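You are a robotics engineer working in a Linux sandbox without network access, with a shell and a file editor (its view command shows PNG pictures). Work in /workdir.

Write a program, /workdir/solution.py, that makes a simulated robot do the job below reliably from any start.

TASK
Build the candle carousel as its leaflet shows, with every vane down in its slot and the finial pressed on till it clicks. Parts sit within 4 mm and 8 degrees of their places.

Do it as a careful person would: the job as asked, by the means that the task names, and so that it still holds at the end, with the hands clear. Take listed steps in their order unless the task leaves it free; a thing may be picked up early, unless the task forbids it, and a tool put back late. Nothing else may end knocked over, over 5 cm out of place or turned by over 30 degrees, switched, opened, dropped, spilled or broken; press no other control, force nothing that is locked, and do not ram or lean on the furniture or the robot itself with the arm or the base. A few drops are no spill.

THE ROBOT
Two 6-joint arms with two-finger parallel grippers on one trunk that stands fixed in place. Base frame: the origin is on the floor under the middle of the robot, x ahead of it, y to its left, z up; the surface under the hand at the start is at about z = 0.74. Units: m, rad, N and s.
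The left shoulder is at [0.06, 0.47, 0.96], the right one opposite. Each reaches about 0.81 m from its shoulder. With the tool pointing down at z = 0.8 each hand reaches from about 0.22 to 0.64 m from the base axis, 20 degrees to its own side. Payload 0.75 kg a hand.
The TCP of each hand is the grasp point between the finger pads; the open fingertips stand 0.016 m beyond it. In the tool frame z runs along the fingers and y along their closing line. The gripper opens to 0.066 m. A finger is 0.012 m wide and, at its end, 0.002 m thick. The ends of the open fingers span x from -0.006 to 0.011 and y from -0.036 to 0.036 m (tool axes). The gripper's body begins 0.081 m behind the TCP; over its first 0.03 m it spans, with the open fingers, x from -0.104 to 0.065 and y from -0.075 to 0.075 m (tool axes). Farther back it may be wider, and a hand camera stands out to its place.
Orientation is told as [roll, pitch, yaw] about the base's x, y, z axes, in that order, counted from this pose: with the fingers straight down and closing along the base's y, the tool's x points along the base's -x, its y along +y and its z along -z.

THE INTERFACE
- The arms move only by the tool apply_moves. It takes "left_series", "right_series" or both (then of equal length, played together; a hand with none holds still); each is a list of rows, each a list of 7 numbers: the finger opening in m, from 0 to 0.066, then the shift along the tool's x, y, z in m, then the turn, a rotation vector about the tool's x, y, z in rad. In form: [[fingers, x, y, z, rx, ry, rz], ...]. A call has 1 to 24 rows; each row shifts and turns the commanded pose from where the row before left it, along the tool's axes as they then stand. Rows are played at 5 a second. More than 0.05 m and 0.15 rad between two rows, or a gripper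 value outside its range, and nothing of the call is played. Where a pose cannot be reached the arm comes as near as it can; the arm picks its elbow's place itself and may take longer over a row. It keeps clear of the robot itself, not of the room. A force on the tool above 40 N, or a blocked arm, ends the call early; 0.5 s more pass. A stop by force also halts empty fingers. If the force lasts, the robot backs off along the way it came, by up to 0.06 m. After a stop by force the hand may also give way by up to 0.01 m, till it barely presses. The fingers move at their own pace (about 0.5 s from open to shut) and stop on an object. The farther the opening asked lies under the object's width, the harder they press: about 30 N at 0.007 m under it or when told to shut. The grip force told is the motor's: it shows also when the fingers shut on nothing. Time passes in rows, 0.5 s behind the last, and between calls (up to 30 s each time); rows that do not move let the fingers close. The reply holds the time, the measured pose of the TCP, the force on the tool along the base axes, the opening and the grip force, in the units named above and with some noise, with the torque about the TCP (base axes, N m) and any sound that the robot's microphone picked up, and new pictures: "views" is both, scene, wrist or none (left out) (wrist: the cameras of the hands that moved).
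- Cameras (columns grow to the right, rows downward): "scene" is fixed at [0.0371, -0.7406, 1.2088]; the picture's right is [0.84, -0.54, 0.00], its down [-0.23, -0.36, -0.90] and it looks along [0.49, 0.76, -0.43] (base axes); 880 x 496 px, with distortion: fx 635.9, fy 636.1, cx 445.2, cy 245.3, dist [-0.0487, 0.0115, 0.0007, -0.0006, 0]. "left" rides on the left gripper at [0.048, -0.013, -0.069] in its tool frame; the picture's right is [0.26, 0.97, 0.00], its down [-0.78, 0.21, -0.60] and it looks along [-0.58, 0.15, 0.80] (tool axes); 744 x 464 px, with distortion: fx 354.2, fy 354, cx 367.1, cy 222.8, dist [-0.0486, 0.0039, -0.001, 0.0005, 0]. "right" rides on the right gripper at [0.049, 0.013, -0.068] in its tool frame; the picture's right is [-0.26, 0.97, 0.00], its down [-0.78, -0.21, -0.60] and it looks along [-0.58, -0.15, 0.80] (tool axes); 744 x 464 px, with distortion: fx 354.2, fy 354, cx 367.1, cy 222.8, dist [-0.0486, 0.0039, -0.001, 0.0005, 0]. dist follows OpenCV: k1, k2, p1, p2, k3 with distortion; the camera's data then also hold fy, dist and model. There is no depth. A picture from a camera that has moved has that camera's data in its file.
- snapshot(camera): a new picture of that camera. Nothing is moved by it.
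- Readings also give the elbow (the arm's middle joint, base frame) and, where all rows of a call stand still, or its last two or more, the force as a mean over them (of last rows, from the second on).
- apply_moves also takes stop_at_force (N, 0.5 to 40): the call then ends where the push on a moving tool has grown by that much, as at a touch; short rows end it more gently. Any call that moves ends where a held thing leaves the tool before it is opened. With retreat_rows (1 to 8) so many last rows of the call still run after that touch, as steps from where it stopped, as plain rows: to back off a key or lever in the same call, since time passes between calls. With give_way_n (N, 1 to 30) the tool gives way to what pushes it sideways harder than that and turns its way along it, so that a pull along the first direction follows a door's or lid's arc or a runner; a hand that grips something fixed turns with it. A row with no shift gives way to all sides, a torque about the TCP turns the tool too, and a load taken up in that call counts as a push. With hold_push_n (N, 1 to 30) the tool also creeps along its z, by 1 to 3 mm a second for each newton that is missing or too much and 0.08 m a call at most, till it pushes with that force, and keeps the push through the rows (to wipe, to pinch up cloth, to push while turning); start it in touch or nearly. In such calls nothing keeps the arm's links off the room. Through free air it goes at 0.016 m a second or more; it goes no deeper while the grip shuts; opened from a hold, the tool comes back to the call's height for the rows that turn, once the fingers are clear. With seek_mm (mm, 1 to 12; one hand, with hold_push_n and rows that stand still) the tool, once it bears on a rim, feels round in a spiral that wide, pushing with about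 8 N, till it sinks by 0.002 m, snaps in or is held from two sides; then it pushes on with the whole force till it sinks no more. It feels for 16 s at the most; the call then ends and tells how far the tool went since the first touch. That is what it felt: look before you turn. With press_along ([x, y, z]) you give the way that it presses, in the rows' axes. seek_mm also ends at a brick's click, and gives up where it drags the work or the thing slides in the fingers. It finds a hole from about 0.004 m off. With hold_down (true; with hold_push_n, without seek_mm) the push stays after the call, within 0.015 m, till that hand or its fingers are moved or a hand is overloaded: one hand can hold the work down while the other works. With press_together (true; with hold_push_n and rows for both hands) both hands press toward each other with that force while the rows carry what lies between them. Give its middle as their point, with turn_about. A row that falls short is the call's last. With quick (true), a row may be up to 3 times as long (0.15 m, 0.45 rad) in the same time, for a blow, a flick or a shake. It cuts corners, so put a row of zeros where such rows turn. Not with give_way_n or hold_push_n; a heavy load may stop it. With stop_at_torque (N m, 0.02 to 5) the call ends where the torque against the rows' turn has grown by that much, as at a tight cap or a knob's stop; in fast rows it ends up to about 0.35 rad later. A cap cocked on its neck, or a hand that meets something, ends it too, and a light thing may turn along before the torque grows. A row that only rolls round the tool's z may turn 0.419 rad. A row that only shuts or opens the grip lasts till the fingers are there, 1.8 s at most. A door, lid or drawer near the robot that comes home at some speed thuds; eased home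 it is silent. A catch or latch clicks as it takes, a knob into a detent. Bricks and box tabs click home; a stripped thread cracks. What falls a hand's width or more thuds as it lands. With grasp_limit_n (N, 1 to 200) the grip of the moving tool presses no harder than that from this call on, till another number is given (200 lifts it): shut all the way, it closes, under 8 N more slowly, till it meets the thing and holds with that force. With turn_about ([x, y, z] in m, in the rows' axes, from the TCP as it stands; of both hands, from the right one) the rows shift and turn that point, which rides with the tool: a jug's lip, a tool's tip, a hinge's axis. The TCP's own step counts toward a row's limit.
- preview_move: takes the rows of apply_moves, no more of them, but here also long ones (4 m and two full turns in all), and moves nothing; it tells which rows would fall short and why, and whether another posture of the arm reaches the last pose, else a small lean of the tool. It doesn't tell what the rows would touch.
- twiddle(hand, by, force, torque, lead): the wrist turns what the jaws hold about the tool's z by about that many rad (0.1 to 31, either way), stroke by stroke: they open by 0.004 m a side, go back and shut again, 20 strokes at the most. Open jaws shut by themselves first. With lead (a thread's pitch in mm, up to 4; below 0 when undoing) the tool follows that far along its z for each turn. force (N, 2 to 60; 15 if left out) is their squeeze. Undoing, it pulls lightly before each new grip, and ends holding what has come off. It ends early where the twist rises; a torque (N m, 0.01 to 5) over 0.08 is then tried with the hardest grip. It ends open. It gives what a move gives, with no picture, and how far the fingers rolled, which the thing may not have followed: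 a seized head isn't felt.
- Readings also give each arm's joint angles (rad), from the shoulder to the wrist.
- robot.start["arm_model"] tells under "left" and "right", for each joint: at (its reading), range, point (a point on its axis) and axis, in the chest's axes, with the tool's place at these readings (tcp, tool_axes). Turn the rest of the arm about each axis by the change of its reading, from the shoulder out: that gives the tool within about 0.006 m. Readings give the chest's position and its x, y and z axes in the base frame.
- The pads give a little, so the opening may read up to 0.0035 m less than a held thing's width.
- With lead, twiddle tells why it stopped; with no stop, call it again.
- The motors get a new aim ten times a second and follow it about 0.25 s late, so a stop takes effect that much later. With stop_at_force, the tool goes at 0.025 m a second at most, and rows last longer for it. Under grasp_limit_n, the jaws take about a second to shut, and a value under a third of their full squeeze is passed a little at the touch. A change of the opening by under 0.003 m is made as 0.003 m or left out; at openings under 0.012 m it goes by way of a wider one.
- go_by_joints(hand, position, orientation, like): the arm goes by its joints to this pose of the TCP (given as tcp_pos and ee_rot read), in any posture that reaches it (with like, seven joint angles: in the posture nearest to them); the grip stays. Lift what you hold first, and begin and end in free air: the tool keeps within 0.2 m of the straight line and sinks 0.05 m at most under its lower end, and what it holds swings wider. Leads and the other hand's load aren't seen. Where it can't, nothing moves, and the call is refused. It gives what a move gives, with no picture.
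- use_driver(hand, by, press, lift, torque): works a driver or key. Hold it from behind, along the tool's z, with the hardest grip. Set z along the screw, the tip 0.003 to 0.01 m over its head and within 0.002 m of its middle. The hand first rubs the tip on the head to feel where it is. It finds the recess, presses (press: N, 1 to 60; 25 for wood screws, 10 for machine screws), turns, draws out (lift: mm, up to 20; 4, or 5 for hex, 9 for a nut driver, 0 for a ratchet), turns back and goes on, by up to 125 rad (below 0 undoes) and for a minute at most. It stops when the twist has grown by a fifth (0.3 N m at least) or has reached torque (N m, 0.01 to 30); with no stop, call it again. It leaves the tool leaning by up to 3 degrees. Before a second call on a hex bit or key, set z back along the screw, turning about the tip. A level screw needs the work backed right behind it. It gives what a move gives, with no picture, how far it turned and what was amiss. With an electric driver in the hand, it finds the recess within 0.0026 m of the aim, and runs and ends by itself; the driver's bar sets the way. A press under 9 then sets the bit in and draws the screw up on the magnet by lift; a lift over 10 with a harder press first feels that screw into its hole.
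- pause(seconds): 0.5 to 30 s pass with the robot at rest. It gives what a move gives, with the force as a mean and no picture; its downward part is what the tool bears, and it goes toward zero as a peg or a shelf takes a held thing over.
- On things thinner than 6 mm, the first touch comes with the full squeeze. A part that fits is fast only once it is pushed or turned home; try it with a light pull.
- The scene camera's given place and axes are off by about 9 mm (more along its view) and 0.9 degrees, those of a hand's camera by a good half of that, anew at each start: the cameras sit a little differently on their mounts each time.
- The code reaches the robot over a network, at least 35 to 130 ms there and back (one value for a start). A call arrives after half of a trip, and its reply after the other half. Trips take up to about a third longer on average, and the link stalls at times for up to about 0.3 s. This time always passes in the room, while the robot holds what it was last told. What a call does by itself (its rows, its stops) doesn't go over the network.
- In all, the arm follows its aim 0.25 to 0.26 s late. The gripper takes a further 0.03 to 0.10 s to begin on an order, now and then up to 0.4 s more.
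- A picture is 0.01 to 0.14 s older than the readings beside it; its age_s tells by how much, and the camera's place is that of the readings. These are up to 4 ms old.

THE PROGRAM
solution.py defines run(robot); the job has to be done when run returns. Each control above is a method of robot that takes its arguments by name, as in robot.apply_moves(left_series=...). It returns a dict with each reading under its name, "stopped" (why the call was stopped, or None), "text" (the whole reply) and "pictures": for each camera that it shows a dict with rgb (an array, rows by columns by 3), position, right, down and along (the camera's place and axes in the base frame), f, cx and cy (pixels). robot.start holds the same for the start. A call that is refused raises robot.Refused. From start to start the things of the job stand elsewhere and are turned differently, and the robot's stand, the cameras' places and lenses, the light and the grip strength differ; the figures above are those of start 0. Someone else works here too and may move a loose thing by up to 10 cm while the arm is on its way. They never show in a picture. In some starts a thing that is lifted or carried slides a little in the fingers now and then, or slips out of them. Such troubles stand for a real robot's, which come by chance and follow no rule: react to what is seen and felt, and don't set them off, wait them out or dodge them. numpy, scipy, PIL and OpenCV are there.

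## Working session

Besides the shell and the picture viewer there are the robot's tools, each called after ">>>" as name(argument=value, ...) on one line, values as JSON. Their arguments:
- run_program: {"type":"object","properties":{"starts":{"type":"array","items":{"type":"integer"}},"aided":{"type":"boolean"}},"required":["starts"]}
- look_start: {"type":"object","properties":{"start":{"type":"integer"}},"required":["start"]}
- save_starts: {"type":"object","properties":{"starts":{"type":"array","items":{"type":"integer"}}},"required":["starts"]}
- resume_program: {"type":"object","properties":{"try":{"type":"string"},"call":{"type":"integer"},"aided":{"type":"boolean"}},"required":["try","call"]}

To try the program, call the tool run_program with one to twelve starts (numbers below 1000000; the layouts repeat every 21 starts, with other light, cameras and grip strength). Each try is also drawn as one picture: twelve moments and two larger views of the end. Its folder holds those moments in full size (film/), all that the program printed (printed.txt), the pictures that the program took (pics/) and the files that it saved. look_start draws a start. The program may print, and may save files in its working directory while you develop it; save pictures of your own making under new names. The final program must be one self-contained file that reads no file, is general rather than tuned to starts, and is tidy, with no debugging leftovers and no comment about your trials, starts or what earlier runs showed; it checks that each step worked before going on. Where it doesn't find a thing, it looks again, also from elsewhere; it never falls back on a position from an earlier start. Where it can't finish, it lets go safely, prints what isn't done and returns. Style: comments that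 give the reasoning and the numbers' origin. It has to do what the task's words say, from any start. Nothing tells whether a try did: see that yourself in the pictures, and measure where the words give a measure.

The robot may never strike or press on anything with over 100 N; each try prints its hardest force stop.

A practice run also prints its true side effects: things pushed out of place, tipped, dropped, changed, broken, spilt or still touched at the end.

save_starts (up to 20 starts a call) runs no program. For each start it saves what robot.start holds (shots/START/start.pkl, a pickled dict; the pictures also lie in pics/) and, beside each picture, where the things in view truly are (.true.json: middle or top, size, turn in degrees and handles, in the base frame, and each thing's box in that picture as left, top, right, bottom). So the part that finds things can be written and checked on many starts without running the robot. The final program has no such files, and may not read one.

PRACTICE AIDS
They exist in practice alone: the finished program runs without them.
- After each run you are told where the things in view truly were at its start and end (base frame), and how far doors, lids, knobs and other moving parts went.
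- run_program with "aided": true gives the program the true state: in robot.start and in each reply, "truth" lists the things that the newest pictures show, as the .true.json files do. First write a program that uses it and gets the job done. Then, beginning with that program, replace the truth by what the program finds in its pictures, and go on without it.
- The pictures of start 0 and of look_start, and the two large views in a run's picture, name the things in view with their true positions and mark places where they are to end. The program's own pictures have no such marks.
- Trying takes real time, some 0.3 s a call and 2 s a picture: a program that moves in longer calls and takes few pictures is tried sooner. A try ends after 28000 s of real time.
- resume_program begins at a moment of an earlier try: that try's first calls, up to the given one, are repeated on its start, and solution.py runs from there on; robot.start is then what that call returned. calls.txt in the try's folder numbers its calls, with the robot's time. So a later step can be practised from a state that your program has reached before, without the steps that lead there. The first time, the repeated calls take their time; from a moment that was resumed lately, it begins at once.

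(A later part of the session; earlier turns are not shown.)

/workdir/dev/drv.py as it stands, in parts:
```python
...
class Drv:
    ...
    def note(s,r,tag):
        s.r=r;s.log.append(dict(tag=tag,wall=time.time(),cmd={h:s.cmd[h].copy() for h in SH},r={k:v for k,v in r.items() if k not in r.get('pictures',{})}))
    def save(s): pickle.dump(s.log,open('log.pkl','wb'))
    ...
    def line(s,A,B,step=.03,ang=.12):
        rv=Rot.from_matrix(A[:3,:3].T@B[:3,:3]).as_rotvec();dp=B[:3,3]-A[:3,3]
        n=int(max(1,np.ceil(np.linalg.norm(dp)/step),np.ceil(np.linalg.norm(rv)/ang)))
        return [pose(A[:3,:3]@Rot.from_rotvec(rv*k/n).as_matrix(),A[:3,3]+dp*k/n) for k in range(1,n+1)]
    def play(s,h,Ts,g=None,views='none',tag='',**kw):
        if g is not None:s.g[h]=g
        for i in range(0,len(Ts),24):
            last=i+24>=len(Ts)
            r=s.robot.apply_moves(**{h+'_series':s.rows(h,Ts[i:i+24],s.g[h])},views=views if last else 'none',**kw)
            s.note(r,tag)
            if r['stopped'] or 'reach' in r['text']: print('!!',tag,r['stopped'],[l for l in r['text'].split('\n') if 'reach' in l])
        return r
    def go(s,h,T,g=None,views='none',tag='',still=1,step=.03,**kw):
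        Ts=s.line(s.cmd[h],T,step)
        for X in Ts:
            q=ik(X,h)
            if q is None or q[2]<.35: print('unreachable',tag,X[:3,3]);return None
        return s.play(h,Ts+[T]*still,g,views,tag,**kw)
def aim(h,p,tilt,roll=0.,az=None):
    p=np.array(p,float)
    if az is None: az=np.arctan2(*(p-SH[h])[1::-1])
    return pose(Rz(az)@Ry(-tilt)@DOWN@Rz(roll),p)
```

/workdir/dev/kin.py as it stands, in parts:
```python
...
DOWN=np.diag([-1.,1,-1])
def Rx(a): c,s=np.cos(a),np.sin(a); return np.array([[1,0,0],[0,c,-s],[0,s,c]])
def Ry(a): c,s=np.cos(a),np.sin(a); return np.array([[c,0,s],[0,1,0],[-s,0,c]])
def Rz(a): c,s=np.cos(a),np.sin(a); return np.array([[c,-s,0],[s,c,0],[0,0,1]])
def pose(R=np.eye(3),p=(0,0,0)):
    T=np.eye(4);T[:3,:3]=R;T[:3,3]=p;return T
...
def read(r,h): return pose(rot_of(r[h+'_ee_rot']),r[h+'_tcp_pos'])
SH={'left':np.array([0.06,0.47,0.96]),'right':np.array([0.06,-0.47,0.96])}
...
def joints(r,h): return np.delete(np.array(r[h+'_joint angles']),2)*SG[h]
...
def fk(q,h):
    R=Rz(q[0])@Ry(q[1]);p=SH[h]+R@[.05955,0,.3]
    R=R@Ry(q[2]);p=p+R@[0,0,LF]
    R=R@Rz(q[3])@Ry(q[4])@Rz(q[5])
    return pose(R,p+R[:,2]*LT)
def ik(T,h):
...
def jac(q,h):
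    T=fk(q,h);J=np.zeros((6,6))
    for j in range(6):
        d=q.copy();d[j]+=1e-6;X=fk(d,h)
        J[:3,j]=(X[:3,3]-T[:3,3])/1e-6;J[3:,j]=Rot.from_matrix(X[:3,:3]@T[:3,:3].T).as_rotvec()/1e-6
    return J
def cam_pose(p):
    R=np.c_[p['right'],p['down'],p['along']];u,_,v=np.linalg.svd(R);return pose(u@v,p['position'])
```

View /workdir/v/a.png

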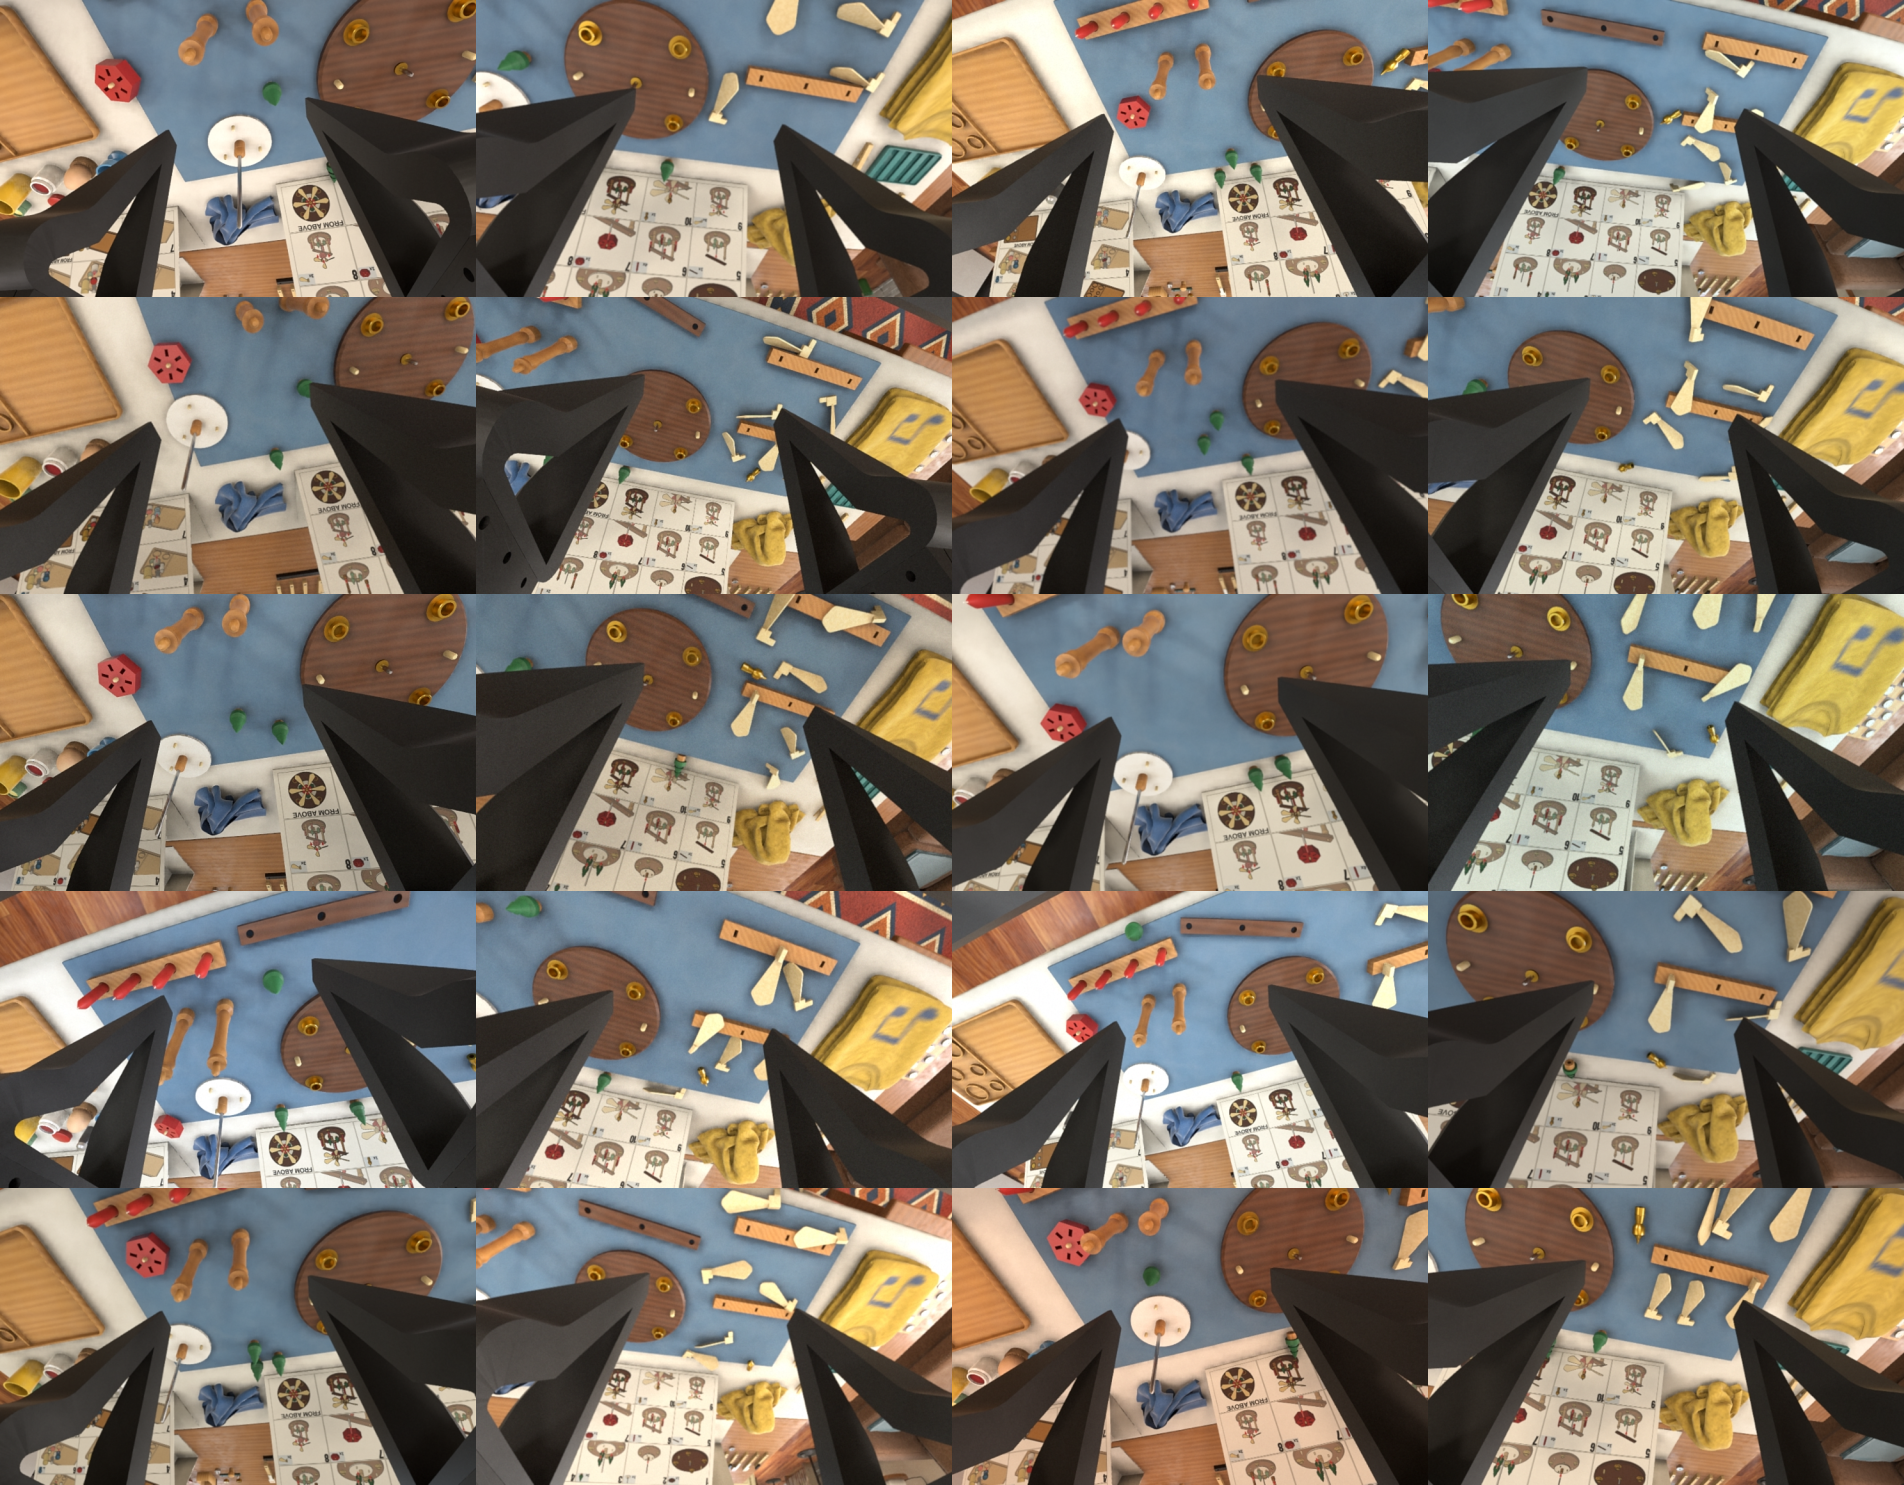

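```bash
cd /workdir
cat >> dev/drv.py <<'E'
CAM={'left':pose(Rot.from_rotvec([-0.5438,-0.4180,1.2640]).as_matrix(),[.0477,-.0125,-.0694]),'right':pose(Rot.from_rotvec([-0.4489,-0.5817,1.7597]).as_matrix(),[.0477,.0125,-.0694])}
def look(h,target,dist,R,up=.15):
    C=CAM[h];ray=C[:3,:3]@np.array([0,-up,1.]);ray/=np.linalg.norm(ray)
    return pose(R,np.array(target)-R@(C[:3,3]+dist*ray))
def orient(az,tilt,roll=0.): return Rz(az)@Ry(-tilt)@DOWN@Rz(roll)
E
cat > solution.py <<'E'
import sys;sys.path.insert(0,'/workdir/dev')
from drv import *
def run(robot):
    d=Drv(robot);t0=time.time()
    P=np.array([.40,0.03,1.06])
    d.go('right',aim('right',[.3,-.25,1.08],0.2))
    d.go('left',aim('left',P,0.6))
    n=0
    for roll in (0,1.57,2.9,-1.57):
        TL=aim('left',P,0.6,roll)
        d.go('left',aim('left',P,0.6,roll/2));d.go('left',TL,views='wrist',tag='own')
        for dist,tilt,daz,back in ((.19,.8,0,0),(.19,.9,.6,0),(.3,1.0,0.,.1)):
            T=look('right',P-TL[:3,2]*(.02+back),dist,orient(1.0+daz,tilt))
            d.go('right',T,views='wrist',tag='grip')
        d.go('left',aim('left',P,0.6,roll/2))
    d.go('left',aim('left',P,0.6,0))
    for g in (.05,.035,.024,.013,.006,0,.066):
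        d.play('left',[d.cmd['left']]*4,g=g,views='wrist',tag='own');d.note(robot.snapshot(camera='right'),'grip')
    d.go('right',aim('right',[.3,-.3,1.08],0.))
    rng=np.random.default_rng(0)
    for h in('left','right'):
        s=1 if h=='left' else -1
        for k in range(16):
            while True:
                T=aim(h,[rng.uniform(.28,.52),s*rng.uniform(-.05,.35),rng.uniform(.95,1.03)],rng.uniform(-.3,.5),rng.uniform(-1.2,1.2))
                T[:3,:3]=T[:3,:3]@Rx(rng.uniform(-.3,.3))
                Q=[ik(X,h) for X in d.line(d.cmd[h],T)]
                if all(q is not None and q[2]>.5 and .3<q[4]<2 and abs(q[5])<2.8 for q in Q):break
            d.go(h,T,views='wrist',tag='cal',still=2)
        d.go(h,aim(h,[.3,s*.35,1.05],0.))
    d.save();print('wall',t0,time.time()-t0,len(d.log))
E
```

```text
(no output)
```

>>> run_program(starts=[2,7,9], aided=true)

```text
start 2: the program ran to its end; ended at 168 s after 76 calls; force stops 0; side effects: none; picture: runs/006_start2/film.png
truly, at the start (base frame, m): carousel platter middle [0.619, -0.327, 0.83], turned 4.0 degrees; wooden tree middle [0.657, -0.151, 0.768], turned 3.0 degrees; wooden tree middle [0.596, -0.119, 0.776], turned 128.0 degrees; wooden tree middle [0.657, -0.069, 0.768], turned 26.0 degrees; turned post middle [0.378, -0.14, 0.818], turned -90.0 degrees; turned post middle [0.378, -0.2, 0.818], turned -90.0 degrees; cross beam middle [0.313, 0.03, 0.753], turned -90.0 degrees; small taper middle [0.303, -0.14, 0.784], turned -90.0 degrees; small taper middle [0.303, -0.19, 0.784], turned -90.0 degrees; small taper middle [0.303, -0.24, 0.784], turned -90.0 degrees; small taper middle [0.303, -0.29, 0.784], turned -90.0 degrees; rotor hub middle [0.456, -0.284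, 0.763], turned -2.0 degrees; rotor vane middle [0.448, 0.345, 0.759], turned -155.0 degrees; rotor vane middle [0.324, 0.241, 0.759], turned -110.0 degrees; rotor vane middle [0.43, 0.23, 0.761], turned 1.0 degrees; rotor vane middle [0.586, 0.339, 0.758], turned -153.0 degrees
truly, at the end (base frame, m): carousel platter middle [0.619, -0.327, 0.83], turned 4.0 degrees; wooden tree middle [0.657, -0.151, 0.768], turned 3.0 degrees; wooden tree middle [0.596, -0.119, 0.776], turned 128.0 degrees; wooden tree middle [0.657, -0.069, 0.768], turned 26.0 degrees; turned post middle [0.378, -0.14, 0.818], turned -90.0 degrees; turned post middle [0.378, -0.2, 0.818], turned -90.0 degrees; cross beam middle [0.313, 0.03, 0.753], turned -90.0 degrees; small taper middle [0.303, -0.14, 0.784], turned -90.0 degrees; small taper middle [0.303, -0.19, 0.784], turned -90.0 degrees; small taper middle [0.303, -0.24, 0.784], turned -90.0 degrees; small taper middle [0.303, -0.29, 0.784], turned -90.0 degrees; rotor hub middle [0.456, -0.284, 0.763], turned -2.0 degrees; rotor vane middle [0.448, 0.345, 0.759], turned -155.0 degrees; rotor vane middle [0.324, 0.241, 0.759], turned -110.0 degrees; rotor vane middle [0.43, 0.23, 0.761], turned 1.0 degrees; rotor vane middle [0.586, 0.339, 0.758], turned -153.0 degrees
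wall 1798484604.8375478 220.53830075263977 77

start 7: the program ran to its end; ended at 169 s after 76 calls; force stops 0; side effects: none; picture: runs/006_start7/film.png
truly, at the start (base frame, m): carousel platter middle [0.569, -0.201, 0.83], turned 113.0 degrees; wooden tree middle [0.652, 0.049, 0.768], turned 62.0 degrees; wooden tree middle [0.35, -0.067, 0.776], turned 88.0 degrees; wooden tree middle [0.624, -0.097, 0.776], turned -163.0 degrees; turned post middle [0.378, -0.14, 0.818], turned -90.0 degrees; turned post middle [0.378, -0.2, 0.818], turned -90.0 degrees; cross beam middle [0.291, -0.001, 0.753], turned 89.0 degrees; small taper middle [0.303, -0.14, 0.784], turned -90.0 degrees; small taper middle [0.303, -0.19, 0.784], turned -90.0 degrees; small taper middle [0.303, -0.24, 0.784], turned -90.0 degrees; small taper middle [0.303, -0.29, 0.784], turned -90.0 degrees; rotor hub middle [0.628, -0.344, 0.762], turned 83.0 degrees; rotor vane middle [0.345, 0.337, 0.759], turned -141.0 degrees; rotor vane middle [0.344, 0.28, 0.767], turned 0.0 degrees; rotor vane middle [0.511, 0.281, 0.759], turned 171.0 degrees; rotor vane middle [0.494, 0.35, 0.767], turned 0.0 degrees
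truly, at the end (base frame, m): carousel platter middle [0.569, -0.201, 0.83], turned 113.0 degrees; wooden tree middle [0.652, 0.049, 0.768], turned 62.0 degrees; wooden tree middle [0.35, -0.067, 0.776], turned 88.0 degrees; wooden tree middle [0.624, -0.097, 0.776], turned -163.0 degrees; turned post middle [0.378, -0.14, 0.818], turned -90.0 degrees; turned post middle [0.378, -0.2, 0.818], turned -90.0 degrees; cross beam middle [0.291, -0.001, 0.753], turned 89.0 degrees; small taper middle [0.303, -0.14, 0.784], turned -90.0 degrees; small taper middle [0.303, -0.19, 0.784], turned -90.0 degrees; small taper middle [0.303, -0.24, 0.784], turned -90.0 degrees; small taper middle [0.303, -0.29, 0.784], turned -90.0 degrees; rotor hub middle [0.628, -0.344, 0.762], turned 83.0 degrees; rotor vane middle [0.345, 0.337, 0.759], turned -141.0 degrees; rotor vane middle [0.344, 0.28, 0.767], turned 0.0 degrees; rotor vane middle [0.511, 0.281, 0.759], turned 171.0 degrees; rotor vane middle [0.494, 0.35, 0.767], turned 0.0 degrees
wall 1798484605.9068017 219.91428971290588 77

start 9: the program ran to its end; ended at 173 s after 76 calls; force stops 0; side effects: none; picture: runs/006_start9/film.png
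truly, at the start (base frame, m): carousel platter middle [0.556, -0.296, 0.83], turned -130.0 degrees; wooden tree middle [0.63, -0.163, 0.776], turned -118.0 degrees; wooden tree middle [0.58, -0.159, 0.776], turned 82.0 degrees; wooden tree middle [0.622, -0.118, 0.776], turned -89.0 degrees; turned post middle [0.378, -0.14, 0.818], turned -90.0 degrees; turned post middle [0.378, -0.2, 0.818], turned -90.0 degrees; cross beam middle [0.337, 0.044, 0.753], turned -96.0 degrees; small taper middle [0.303, -0.14, 0.784], turned -90.0 degrees; small taper middle [0.303, -0.19, 0.784], turned -90.0 degrees; small taper middle [0.303, -0.24, 0.784], turned -90.0 degrees; small taper middle [0.303, -0.29, 0.784], turned -90.0 degrees; rotor hub middle [0.369, -0.274, 0.763], turned -62.0 degrees; rotor vane middle [0.286, 0.334, 0.761], turned -79.0 degrees; rotor vane middle [0.262, 0.203, 0.752], turned -79.0 degrees; rotor vane middle [0.39, 0.2, 0.758], turned 110.0 degrees; rotor vane middle [0.63, 0.2, 0.758], turned 74.0 degrees
truly, at the end (base frame, m): carousel platter middle [0.556, -0.229, 0.83], turned -129.0 degrees; wooden tree middle [0.63, -0.163, 0.776], turned -118.0 degrees; wooden tree middle [0.58, -0.159, 0.776], turned 82.0 degrees; wooden tree middle [0.622, -0.118, 0.776], turned -89.0 degrees; turned post middle [0.378, -0.14, 0.818], turned -90.0 degrees; turned post middle [0.378, -0.2, 0.818], turned -90.0 degrees; cross beam middle [0.337, 0.044, 0.753], turned -96.0 degrees; small taper middle [0.303, -0.14, 0.784], turned -90.0 degrees; small taper middle [0.303, -0.19, 0.784], turned -90.0 degrees; small taper middle [0.303, -0.24, 0.784], turned -90.0 degrees; small taper middle [0.303, -0.29, 0.784], turned -90.0 degrees; rotor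 hub middle [0.369, -0.274, 0.763], turned -62.0 degrees; rotor vane middle [0.286, 0.334, 0.761], turned -79.0 degrees; rotor vane middle [0.262, 0.203, 0.752], turned -79.0 degrees; rotor vane middle [0.39, 0.2, 0.758], turned 110.0 degrees; rotor vane middle [0.63, 0.2, 0.758], turned 74.0 degrees
wall 1798484606.4444153 223.98949360847473 77
```

```bash
cd /workdir; grep '!!\|unreach' runs/006_start2/printed.txt; ls runs/006_start2/pics | grep png | tr '\n' ' '; cat > dev/sheet.py <<'E'
import sys,cv2,numpy as np
def sheet(ims,cols,scale=1.,out='/workdir/v/a.png',labels=None):
    ims=[cv2.imread(i) if isinstance(i,str) else i for i in ims]
    ims=[cv2.resize(i,None,fx=scale,fy=scale,interpolation=cv2.INTER_AREA if scale<1 else cv2.INTER_CUBIC) for i in ims]
    H=max(i.shape[0] for i in ims);W=max(i.shape[1] for i in ims);rows=-(-len(ims)//cols)
    m=np.zeros((rows*H,cols*W,3),np.uint8)
    for k,i in enumerate(ims):
        y,x=k//cols*H,k%cols*W;m[y:y+i.shape[0],x:x+i.shape[1]]=i
        if labels: cv2.putText(m,str(labels[k]),(x+4,y+16),0,.55,(0,255,255),1,cv2.LINE_AA)
    cv2.imwrite(out,m)
if __name__=='__main__':
    f=sys.argv[3:];sheet(f,int(sys.argv[1]),float(sys.argv[2]),labels=[x.split('/')[-1][:-4] for x in f])
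E
python3 dev/sheet.py 3 .8 $(ls runs/006_start2/pics/*right.png | sed -n 2,13p)
```

```text
000_left.png 000_right.png 000_scene.png 005_left.png 006_right.png 007_right.png 009_right.png 013_left.png 014_right.png 015_right.png 017_right.png 021_left.png 022_right.png 024_right.png 025_right.png 029_left.png 031_right.png 032_right.png 033_right.png 037_left.png 039_right.png 040_left.png 041_right.png 042_left.png 043_right.png 044_left.png 045_right.png 046_left.png 048_right.png 049_left.png 050_right.png 051_left.png 052_right.png 055_left.png 056_left.png 058_left.png 059_left.png 060_left.png 062_left.png 063_left.png 065_left.png 066_left.png 067_left.png 069_left.png 070_left.png 071_left.png 073_left.png 074_left.png 076_left.png 078_right.png 080_right.png 081_right.png 082_right.png 084_right.png 085_right.png 086_right.png 088_right.png 089_right.png 090_right.png 092_right.png 093_right.png 094_right.png 096_right.png 097_right.png 098_right.png 
```

View /workdir/v/a.png

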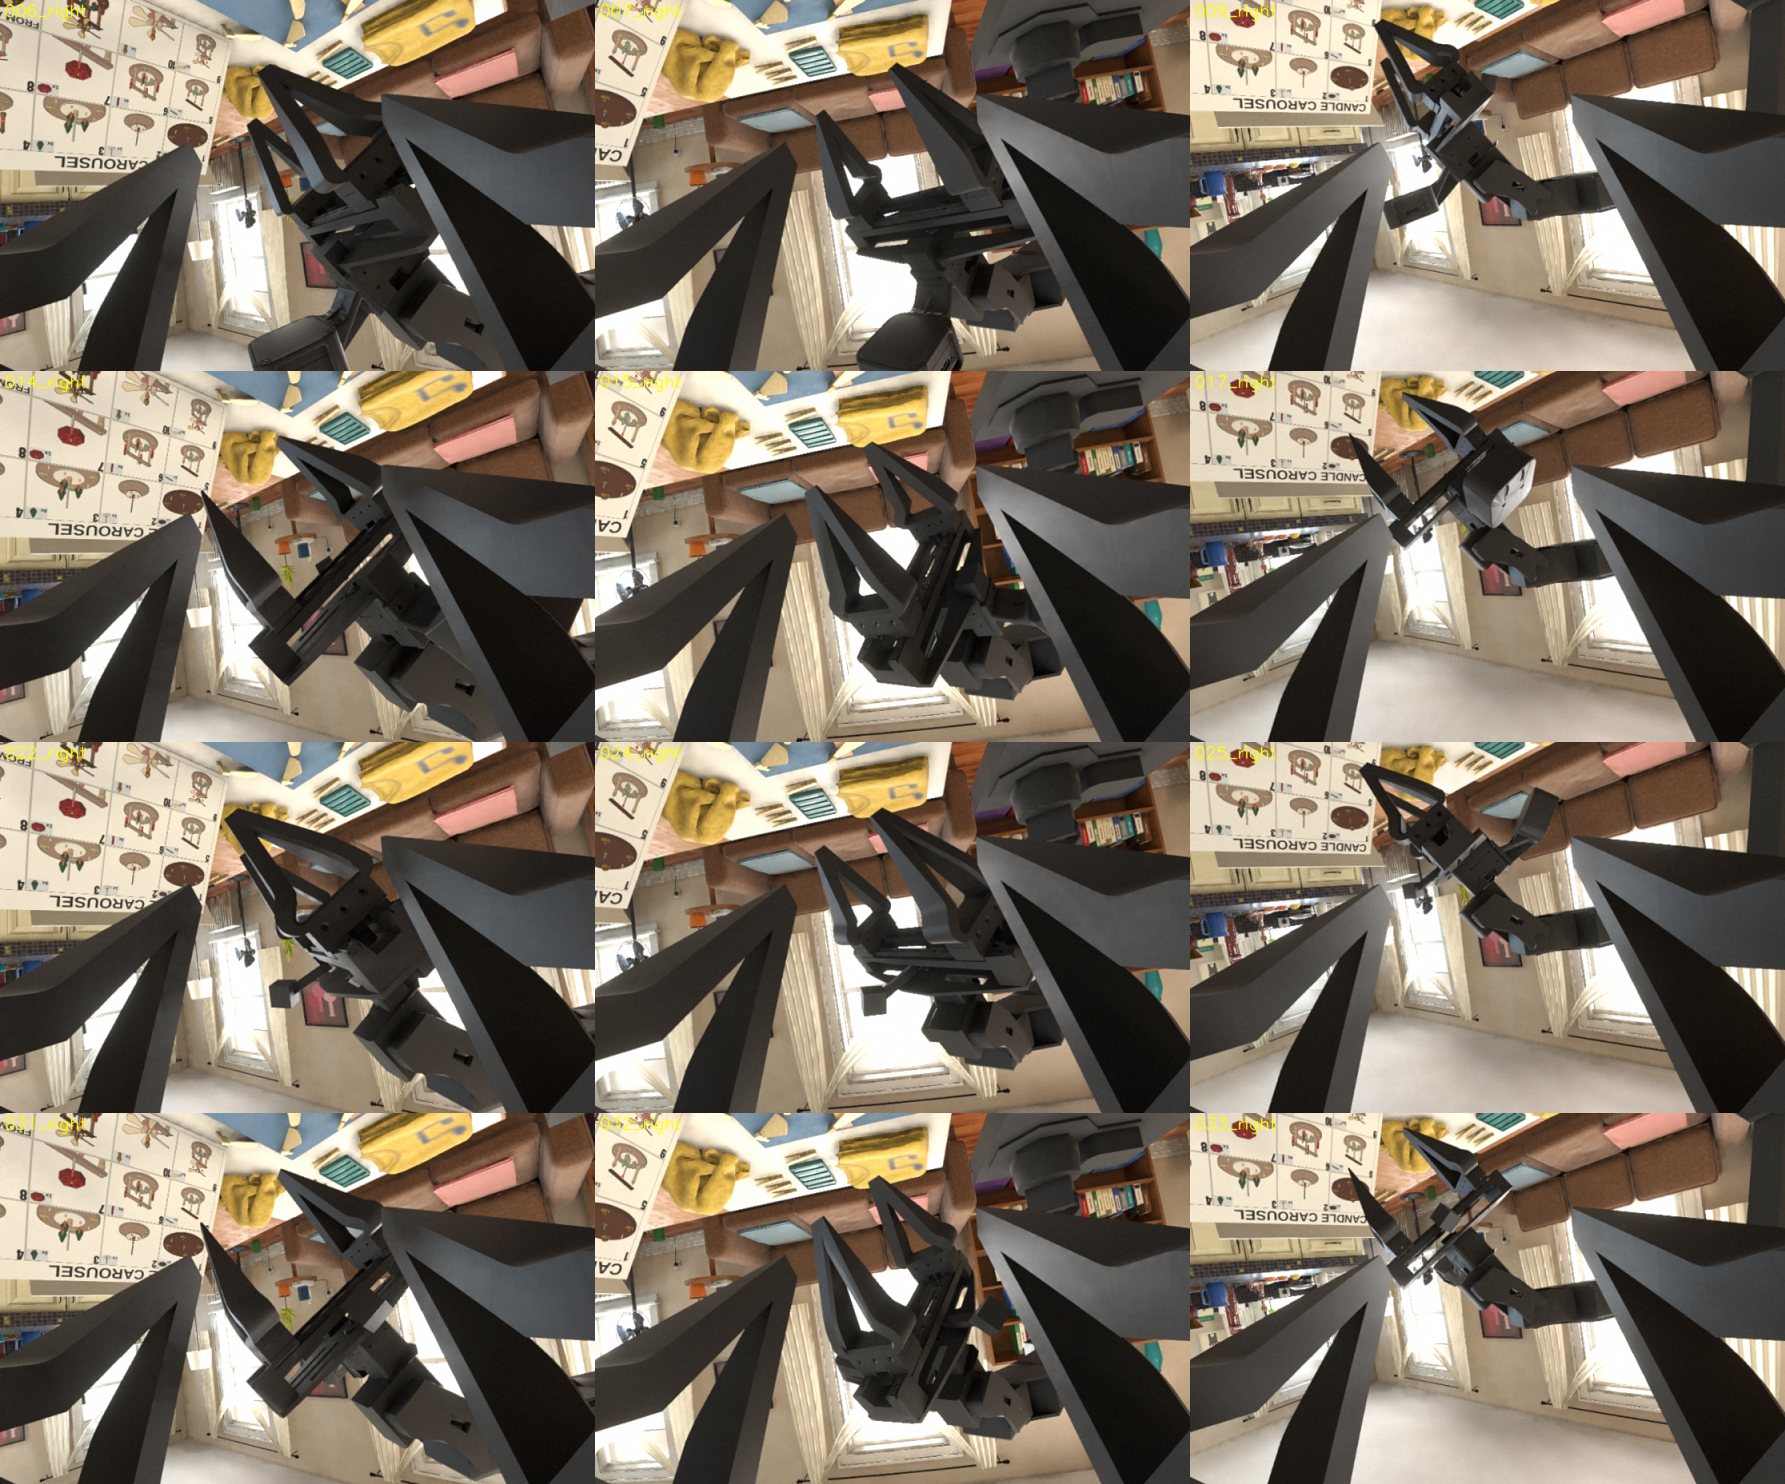

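```bash
cd /workdir; cat > dev/ba.py <<'E'
import sys;sys.path.insert(0,'/workdir/dev')
from kin import *
import pickle,cv2,itertools
def norm(p,uv):
    K=np.array([[p['f'],0,p['cx']],[0,p['fy'],p['cy']],[0,0,1]])
    return cv2.undistortPoints(np.asarray(uv,float).reshape(-1,1,2),K,np.array(p['dist'])).reshape(-1,2)
def tracks(pics,masks,minm=15):
    sift=cv2.SIFT_create(contrastThreshold=.02);F=[]
    for p,m in zip(pics,masks):
        k,d=sift.detectAndCompute(cv2.cvtColor(p['rgb'],cv2.COLOR_RGB2GRAY),m)
        d=np.sqrt(d/d.sum(1,keepdims=True));F.append((norm(p,[x.pt for x in k]),d.astype(np.float32)))
    par={}
    def find(a):
        while par.setdefault(a,a)!=a: a=par[a]
        return a
    for i,j in itertools.combinations(range(len(pics)),2):
        S=F[i][1]@F[j][1].T;b=S.argmax(1);s=np.partition(S,-2,axis=1)[:,-2:]
        ok=((2-2*s[:,1])<.6*(2-2*s[:,0]))&(S.argmax(0)[b]==np.arange(len(b)))
        a=np.nonzero(ok)[0];b=b[a]
        if len(a)<minm:continue
        E,inl=cv2.findEssentialMat(F[i][0][a],F[j][0][b],np.eye(3),cv2.RANSAC,.999,1./354)
        if E is None or E.shape!=(3,3) or inl.sum()<minm:continue
        _,R,t,_=cv2.recoverPose(E,F[i][0][a],F[j][0][b],np.eye(3),mask=inl.copy())
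        Rp=cam_pose(pics[j])[:3,:3].T@cam_pose(pics[i])[:3,:3]
        if np.linalg.norm(Rot.from_matrix(R@Rp.T).as_rotvec())>.25: continue
        for x,y in zip(a[inl[:,0]>0],b[inl[:,0]>0]): par[find((i,x))]=find((j,y))
    G={}
    for a in list(par): G.setdefault(find(a),[]).append(a)
    obs=[];n=0
    for g in G.values():
        if len(g)>=3 and len({i for i,_ in g})==len(g):
            for i,x in g: obs.append((i,n,*F[i][0][x]))
            n+=1
    return np.array(obs),n
def skew(v):
    S=np.zeros(v.shape[:-1]+(3,3));S[...,0,1]=-v[...,2];S[...,0,2]=v[...,1];S[...,1,0]=v[...,2];S[...,1,2]=-v[...,0];S[...,2,0]=-v[...,1];S[...,2,1]=v[...,0];return S
def ba(T0,obs,n,sp=.008,sr=.06,its=40):
    T=T0.copy();ci=obs[:,0].astype(int);pi=obs[:,1].astype(int);uv=obs[:,2:];N=len(T)
    d=np.einsum('nij,nj->ni',T[ci,:3,:3],np.c_[uv,np.ones(len(uv))]);d/=np.linalg.norm(d,axis=1,keepdims=True)
    M=np.eye(3)-d[:,:,None]*d[:,None];A=np.zeros((n,3,3));b=np.zeros((n,3));np.add.at(A,pi,M);np.add.at(b,pi,np.einsum('nij,nj->ni',M,T[ci,:3,3]))
    X0=np.zeros((n,3));np.add.at(X0,pi,T[ci,:3,3]+d*.4);X0/=np.bincount(pi)[:,None]
    X=np.linalg.solve(A+.01*np.eye(3),(b+.01*X0)[...,None])[...,0]
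    for it in range(its):
        c=max(1.,30*.8**it)/354
        w=X[pi]-T[ci,:3,3];P=np.einsum('nji,nj->ni',T[ci,:3,:3],w);z=np.maximum(P[:,2],.03);r=P[:,:2]/z[:,None]-uv
        Jp=np.zeros((len(r),2,3));Jp[:,0,0]=Jp[:,1,1]=1/z;Jp[:,:,2]=-P[:,:2]/z[:,None]**2
        JX=Jp@T[ci,:3,:3].transpose(0,2,1);JC=np.concatenate([-JX,JX@skew(w)],2)
        W=(354/.4)**2/(1+(r**2).sum(1)/c**2)/(c*354)**2*(P[:,2]>.03)
        V=np.zeros((n,3,3));np.add.at(V,pi,W[:,None,None]*JX.transpose(0,2,1)@JX);V+=np.eye(3)*1e2
        gX=np.zeros((n,3));np.add.at(gX,pi,W[:,None]*np.einsum('nki,nk->ni',JX,r))
        U=np.zeros((N,6,6));np.add.at(U,ci,W[:,None,None]*JC.transpose(0,2,1)@JC)
        gC=np.zeros((N,6));np.add.at(gC,ci,W[:,None]*np.einsum('nki,nk->ni',JC,r))
        pw=np.r_[[sp**-2]*3,[sr**-2]*3];U+=np.diag(pw)
        gC+=pw*np.c_[T[:,:3,3]-T0[:,:3,3],Rot.from_matrix(T[:,:3,:3]@T0[:,:3,:3].transpose(0,2,1)).as_rotvec()]
        B=np.zeros((n,N,6,3));B[pi,ci]=W[:,None,None]*JC.transpose(0,2,1)@JX;B=B.reshape(n,N*6,3)
        Vi=np.linalg.inv(V);BV=B@Vi
        S=-BV.transpose(1,0,2).reshape(N*6,-1)@B.transpose(1,0,2).reshape(N*6,-1).T
        for i in range(N):S[6*i:6*i+6,6*i:6*i+6]+=U[i]
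        dC=-np.linalg.solve(S,gC.ravel()-np.einsum('nij,nj->i',BV,gX))
        X-=np.einsum('nij,nj->ni',Vi,gX+np.einsum('nij,i->nj',B,dC))
        dC=dC.reshape(N,6);T[:,:3,3]+=dC[:,:3];T[:,:3,:3]=Rot.from_rotvec(dC[:,3:]).as_matrix()@T[:,:3,:3]
    e=np.linalg.norm(r,axis=1)*354
    return T,X,e,np.bincount(ci[e<1.5],minlength=N)
def load(run,tags):
    L=pickle.load(open(f'/workdir/runs/{run}/log.pkl','rb'));out=[]
    for e in L:
        if e['tag'] in tags:
            for h,p in e['r'].get('pictures',{}).items():
                if h!='scene': out.append(dict(h=h,p=p,r=e['r'],cmd=e['cmd'][h],tag=e['tag']))
    return out
def fmasks(V):
    M={}
    for h in SH:
        I=[v['p']['rgb'].max(2) for v in V if v['h']==h]
        if I: M[h]=255-cv2.dilate(((np.percentile(I,70,axis=0)<85)*255).astype(np.uint8),np.ones((13,13)))
    return [M[v['h']] for v in V]
if __name__=='__main__':
    np.set_printoptions(precision=1,suppress=True,linewidth=200)
    for run in sys.argv[1:]:
        V=load(run,('cal','start'));obs,n=tracks([v['p'] for v in V],fmasks(V))
        T0=np.array([cam_pose(v['p']) for v in V]);T,X,e,cnt=ba(T0,obs,n);print(run,n,len(obs),np.median(e),cnt)
        for v,t,c in zip(V,T,cnt): v['T']=t;v['n']=c;v['p']={k:x for k,x in v['p'].items() if k!='rgb'};v['r']={k:x for k,x in v['r'].items() if k!='pictures'}
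        pickle.dump((V,X),open(f'/workdir/runs/{run}/ba.pkl','wb'))
        if run==sys.argv[1]:
          for v,t0 in zip(V,T0): print(v['h'],(v['T'][:3,3]-t0[:3,3])*1e3,np.degrees(Rot.from_matrix(v['T'][:3,:3]@t0[:3,:3].T).as_rotvec()),np.degrees(joints(v['r'],v['h'])))
E
time python3 dev/ba.py 006_start2 006_start7 006_start9
```

```text
006_start2 2084 11312 0.266363200219345 [280 460 589  57 404 533 412 543 282 439 264 126 383 395 404 220 432 374  96 204 191 236 348 340 163 280 332 250 444 278 140 211 265  81]
right [1.6 2.6 0.7] [-0.6 -0.1  2.8] [50.7 10.4 77.6  0.  92.5 50.6]
left [ 3.2 -1.5  0.5] [ 0.4 -0.6 -3.6] [-59.8  11.   72.8  -0.   96.9 -59.7]
left [-2.7 -8.   4.4] [ 3.9 -0.7 -4. ] [-39.8  -3.2 116.3  29.5  35.5  13.3]
left [ 0.7 -7.3 -2.2] [ 0.7 -0.1 -4. ] [-48.3  30.5  67.1  -4.1  95.8  25.3]
left [ 0.6 -5.4  1.2] [ 2.6 -1.9 -3.7] [-42.8  16.4  79.5  -6.7  60.4  31.1]
left [ 0.7 -3.9  1.2] [ 2.4 -0.8 -4.2] [-45.9  24.3  76.4   7.7  63.2  -2.3]
left [ 1.  -2.4 -0.4] [ 1.9  0.4 -4.1] [-29.3   4.4  92.6   5.7  83.7   6. ]
left [-0.5  0.1 -1.6] [ 2.1 -1.8 -4.1] [-45.   17.4  85.1  -5.3  51.8 -32.6]
left [-0.  -9.   2.6] [ 2.4 -0.3 -4.3] [-44.  -12.2 113.5  10.   74.3  43.9]
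left [ 2.  -2.   1.8] [ 1.6 -0.7 -3.8] [-61.3  33.9  55.3  13.   82.3 -44.4]
left [ 1.4 -2.1 -1.3] [ 1.1 -1.3 -4.1] [-52.2  32.3  66.1  -5.9  71.4 -23.8]
left [-0.6 -3.  -3.2] [ 0.5  0.  -4.2] [-20.5   4.7 103.6 -12.   90.8  25.8]
left [-1.1 -1.8 -2.9] [ 1.4 -0.4 -4.3] [-14.1   4.5 101.6 -16.3  81.4  29.4]
left [ 1.  -3.  -3.9] [ 1.4 -0.8 -3.1] [-33.   46.4  27.  -10.6 102.2   5.8]
left [-3.4  1.5 -2. ] [ 2.7 -1.7 -4.1] [-31.5 -10.3 118.4 -11.   41.6 -41.9]
left [-3.7 -5.8 -1. ] [ 2.8 -0.2 -4.3] [-13.8  17.   88.8  -8.   66.7  72.8]
left [ 0.5 -1.6  4.5] [ 2.9 -0.1 -4.2] [-34.5 -24.6 124.6  12.7  61.8 -16.1]
left [-3.   0.9 -3.9] [ 2.1 -0.7 -4.2] [-12.9  11.7  93.8 -17.6  67.7   6.1]
right [3.5 2.4 2.6] [-0.3  0.   2.9] [ 36.4  -0.7 102.9  13.3  86.4  21.6]
right [ 0.   3.8 -2.6] [-0.6 -0.2  2.6] [ 34.3  36.7  42.3  10.6 104.5  46.2]
right [-0.5  3.5  1.2] [-0.6 -0.1  2.9] [ 45.7  19.7  72.    7.6  86.8 -36.8]
right [-0.6  3.4 -1.6] [-0.8  0.   2.9] [36.8 32.7 58.4 -2.5 90.1 44.7]
right [-1.6  3.6 -2.3] [-1.1 -0.6  2.7] [36.6 34.6 53.5  9.6 74.  43.3]
right [1.8 2.8 4.1] [-1.4  0.3  3.2] [ 34.2  -8.4 125.2 -19.5  44.6  10.3]
right [-1.3  2.2  3.1] [-0.8 -0.3  3.2] [ 62.4   6.9 102.9  -8.5  54.1 -23. ]
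right [3.  3.7 1.9] [-1.   0.4  3.1] [ 27.   -0.6 101.3 -10.3  77.5 -24. ]
right [-1.6  4.1  0.1] [-1.2 -0.5  2.9] [ 31.9  20.4  81.3  13.7  56.4 -37.1]
right [ 0.6  3.7 -0.4] [-1.7 -0.   3.1] [26.7 11.8 90.6 -5.4 60.4 63.8]
right [-2.9  3.2 -1.8] [-0.9 -0.6  2.8] [40.9 38.7 52.8 11.9 70.3 22.6]
right [2.6 3.5 3. ] [-1.1  0.2  3.1] [ 27.1  -5.4 110.4  -0.5  66.  -41. ]
right [-4.3  4.  -0.1] [-1.1 -0.3  2.6] [ 55.8  41.3  34.1  -4.1  86.8 -66.1]
right [-0.7  4.2 -2.9] [-0.6 -0.1  2.7] [ 28.7  44.9  36.9   9.8 102.8  22.7]
right [ 0.4  4.7 -0.5] [-0.5  0.6  2.8] [ 41.3  32.6  53.   -7.7 109.9   1. ]
right [-2.1  3.   2.4] [-0.8 -0.2  3.2] [ 53.4  13.2  95.9   2.3  59.2 -58.6]
006_start7 1844 9996 0.30320762401465273 [151 342 535  62 365 442 377 555 236 373 207 111 384 324 424 182 351 375  73 168 157 141 333 266 109 244 283 157 398 244 113 216 199  64]
006_start9 2022 10896 0.27114932624399585 [239 332 536  84 342 507 393 523 269 436 267 104 290 365 371 195 337 288  92 220 211 162 414 370 237 312 367 264 413 254 167 216 319 114]
real	1m40.275s
user	2m58.394s
sys	0m2.157s
```

```bash
cd /workdir; cat > dev/fitkin.py <<'E'
import sys;sys.path.insert(0,'/workdir/dev')
from drv import *
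from scipy.optimize import least_squares
np.set_printoptions(precision=2,suppress=True,linewidth=200)
def exp(x): return pose(Rot.from_rotvec(x[3:6]).as_matrix(),x[:3])
def grav(q,h):
    T=fk(q,h);J=jac(q,h)
    R=Ry(q[1]);e=R@[.06,0,.3];w=e+Ry(q[1]+q[2])@[0,0,.3];t=np.hypot(*(T[:2,3]-SH[h][:2]))
    c=T[:3,3]-.11*T[:3,2]-.02*T[:3,0]
    Jc=J[:3]+np.cross(J[3:].T,c-T[:3,3]).T
    g=-Jc[2]*1.0
    g[1]+=.8*e[0]*.7+.8*(e[0]+w[0])/2;g[2]+=.8*(w[0]-e[0])/2
    return g
for run in sys.argv[1:]:
    V,X=pickle.load(open(f'runs/{run}/ba.pkl','rb'));V=[v for v in V if v['n']>50]
    for v in V:
        v['q']=ik(read(v['r'],v['h']),v['h']);v['qj']=joints(v['r'],v['h']);v['g']=grav(v['q'],v['h']);v['s']=np.tanh((ik(v['cmd'],v['h'])-v['q']-[0,-.012,0,0,-.005,0])/.002)
        v['qc']=ik(cam_pose(v['p'])@np.linalg.inv(np.linalg.inv(read(V[0]['r'],v['h']))@cam_pose([u for u in V if u['h']==v['h']][0]['p'])),v['h'])
    for name,use,key in (('he',[0,1,0,0],'q'),('off+he',[1,1,0,0],'q'),('+grav',[1,1,1,0],'q'),('+grav qj',[1,1,1,0],'qj'),('+grav qc',[1,1,1,0],'qc'),('+back',[1,1,1,1],'qc')):
        def res(x,raw=False):
            G=exp(x[:6]);out=[]
            for v in V:
                o=7+24*(v['h']=='left');p=x[o:o+24].reshape(4,6)*np.array(use)[:,None]
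                M=fk(v[key]+p[0]+p[2]*v['g']+p[3]*v['s'],v['h'])@CAM[v['h']]@exp(p[1])
                T=v['T'].copy();T[:3,3]=(T[:3,3]-[.4,0,1])*(1+x[6]);T=G@T;T[:3,3]+=[.4,0,1]
                out.append(np.r_[(T[:3,3]-M[:3,3])*1e3,Rot.from_matrix(T[:3,:3]@M[:3,:3].T).as_rotvec()*1e3])
            out=np.array(out)
            return out if raw else np.r_[(out/[.3,.3,.3,1,1,1]).ravel(),x/.05]
        s=least_squares(res,np.zeros(55),loss='soft_l1',f_scale=2);r=res(s.x,True)
        print(run,name,'rms mm,mrad',np.sqrt((r**2).mean(0)))
        if name in('+grav qc','+back'): print((s.x[:7]*1e3).round(1));print((s.x[7:].reshape(8,6)*1e3).round(1))
E
time python3 dev/fitkin.py 006_start2 006_start7 006_start9
```

```text
006_start2 he rms mm,mrad [ 0.77  1.62  1.62 11.09 10.59  7.74]
006_start2 off+he rms mm,mrad [0.39 0.34 0.39 0.99 1.15 0.77]
006_start2 +grav rms mm,mrad [0.39 0.33 0.36 0.96 1.13 0.76]
006_start2 +grav qj rms mm,mrad [0.4  0.34 0.47 1.16 1.19 0.84]
006_start2 +grav qc rms mm,mrad [0.34 0.31 0.34 0.69 0.99 0.65]
[  5.1   0.9  -2.1   3.3 -13.8 -12.    6.1]
[[  7.2  13.1 -11.2 -17.1  -5.9 -15.9]
 [  1.9   1.   -1.   -0.2   9.5 -12.7]
 [  0.   -2.2   9.9  -4.9  -4.4 -48.6]
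 [  0.   -0.   -0.    0.    0.    0. ]
 [-10.1   6.8   2.7  39.1 -13.6  35.2]
 [  0.8   4.    1.7  10.3 -22.4  25.9]
 [ -0.   -0.5  -1.9  24.    5.4   0.6]
 [  0.    0.    0.    0.    0.    0. ]]
006_start2 +back rms mm,mrad [0.33 0.28 0.33 0.66 1.   0.67]
[  5.    1.   -2.3   3.8 -13.5 -11.9   6.1]
[[  7.2  13.4  -8.5 -16.8  -5.6 -15.9]
 [  1.9   0.9  -0.9  -0.3   9.6 -12.6]
 [  0.   -2.4   4.3  -8.7 -13.3 -53.7]
 [ -0.   -0.1  -0.6  -0.3  -0.7   0.1]
 [-10.    6.5   2.9  38.7 -13.3  35.1]
 [  0.8   4.    1.7  10.  -22.5  25.8]
 [  0.    0.   -1.7  31.2   7.1   5.1]
 [  0.3   0.1   0.1   0.9   0.1   0. ]]
006_start7 he rms mm,mrad [ 1.91  2.78  2.95 16.76  9.07 11.43]
006_start7 off+he rms mm,mrad [0.87 0.38 0.68 1.34 2.37 0.91]
006_start7 +grav rms mm,mrad [0.87 0.36 0.65 1.22 2.43 0.83]
006_start7 +grav qj rms mm,mrad [0.87 0.41 0.73 1.52 2.3  1.23]
006_start7 +grav qc rms mm,mrad [0.9  0.35 0.65 1.22 2.4  0.66]
[ -3.3   0.5   2.3 -23.   28.7   8.5  25.7]
[[-14.1  -7.8  -0.8  37.   30.9  -7.8]
 [ -1.1   6.5  -6.  -11.3  -3.1 -12. ]
 [ -0.    3.2   0.7   1.4 -16.8  34. ]
 [ -0.    0.   -0.   -0.   -0.   -0. ]
 [ 16.   -5.2   2.1 -50.5  31.7 -15.3]
 [  7.4  -7.6   1.   -1.9   5.5 -15.4]
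 [ -0.    1.1  -6.8 -97.3 -14.6   6.4]
 [  0.    0.    0.    0.    0.    0. ]]
006_start7 +back rms mm,mrad [0.89 0.33 0.64 0.86 1.97 0.76]
[ -3.    0.3   2.7 -23.2  27.3   8.2  25.1]
[[-14.4  -8.1   2.5  35.7  31.5  -7.7]
 [ -1.1   6.5  -5.9 -11.6  -3.1 -11.9]
 [ -0.    2.9  -9.1   8.  -10.9  25.1]
 [ -0.3   0.   -0.2  -0.6  -0.2  -0.4]
 [ 15.6  -5.3  -3.3 -49.3  32.3 -15.2]
 [  7.4  -7.6   1.3  -1.9   5.7 -15.2]
 [  0.    0.9   1.3 -58.2 -10.8  21.5]
 [ -0.4  -0.2  -0.2  -2.9  -0.2  -0. ]]
006_start9 he rms mm,mrad [ 1.82  2.92  3.76 25.48 32.04 21.76]
006_start9 off+he rms mm,mrad [0.63 0.45 0.44 1.44 1.67 1.13]
006_start9 +grav rms mm,mrad [0.64 0.43 0.37 1.46 1.63 1.12]
006_start9 +grav qj rms mm,mrad [0.65 0.51 0.39 1.52 1.62 1.13]
006_start9 +grav qc rms mm,mrad [0.68 0.42 0.41 1.27 1.53 1.06]
[ -4.2  -2.9  -4.5   6.8 -26.3  -4.9  -0.6]
[[ 24.6   5.6  17.7 -71.  -12.9   7.1]
 [  0.7  -3.2  -5.4  -6.2  -1.6   7.6]
 [  0.   -1.2   1.4  27.1  -4.8 -37.9]
 [ -0.   -0.    0.   -0.    0.    0. ]
 [-32.6  14.3 -11.5  84.3   1.3   3.7]
 [ -5.3  -1.1  -2.    6.7   7.1  10.3]
 [ -0.   -2.1  28.8  44.    4.5  -3.9]
 [  0.    0.    0.    0.    0.    0. ]]
006_start9 +back rms mm,mrad [0.68 0.43 0.41 1.07 1.27 1.07]
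[ -4.4  -3.   -4.6   6.7 -25.6  -4.9   0. ]
[[ 24.7   3.9  15.7 -69.9 -13.5   7.1]
 [  0.6  -3.2  -5.5  -5.4  -1.6   7.6]
 [  0.   -0.1   8.4  24.4  -3.4 -13.8]
 [  0.1  -0.1   0.3   1.5   0.5   0.1]
 [-32.9  13.7  -6.3  83.5   1.2   3.6]
 [ -5.3  -1.1  -2.2   6.3   6.9   9.9]
 [ -0.   -1.3  17.7  49.9  18.3  -9.2]
 [ -0.3   0.1   0.4   1.1   0.6  -0.3]]
real	0m40.391s
user	1m6.923s
sys	0m0.076s
```

```bash
cd /workdir
python3 - <<'E'
import sys;sys.path.insert(0,'dev')
from sheet import *
g=lambda f:(255*(cv2.imread(f)/255.)**.6).astype(np.uint8)
sheet([g(f'runs/006_start9/pics/{k}') for k in sorted(__import__('os').listdir('runs/006_start9/pics')) if k.endswith('left.png')][5:11],2,1.2)
E
```

```text
(no output)
```

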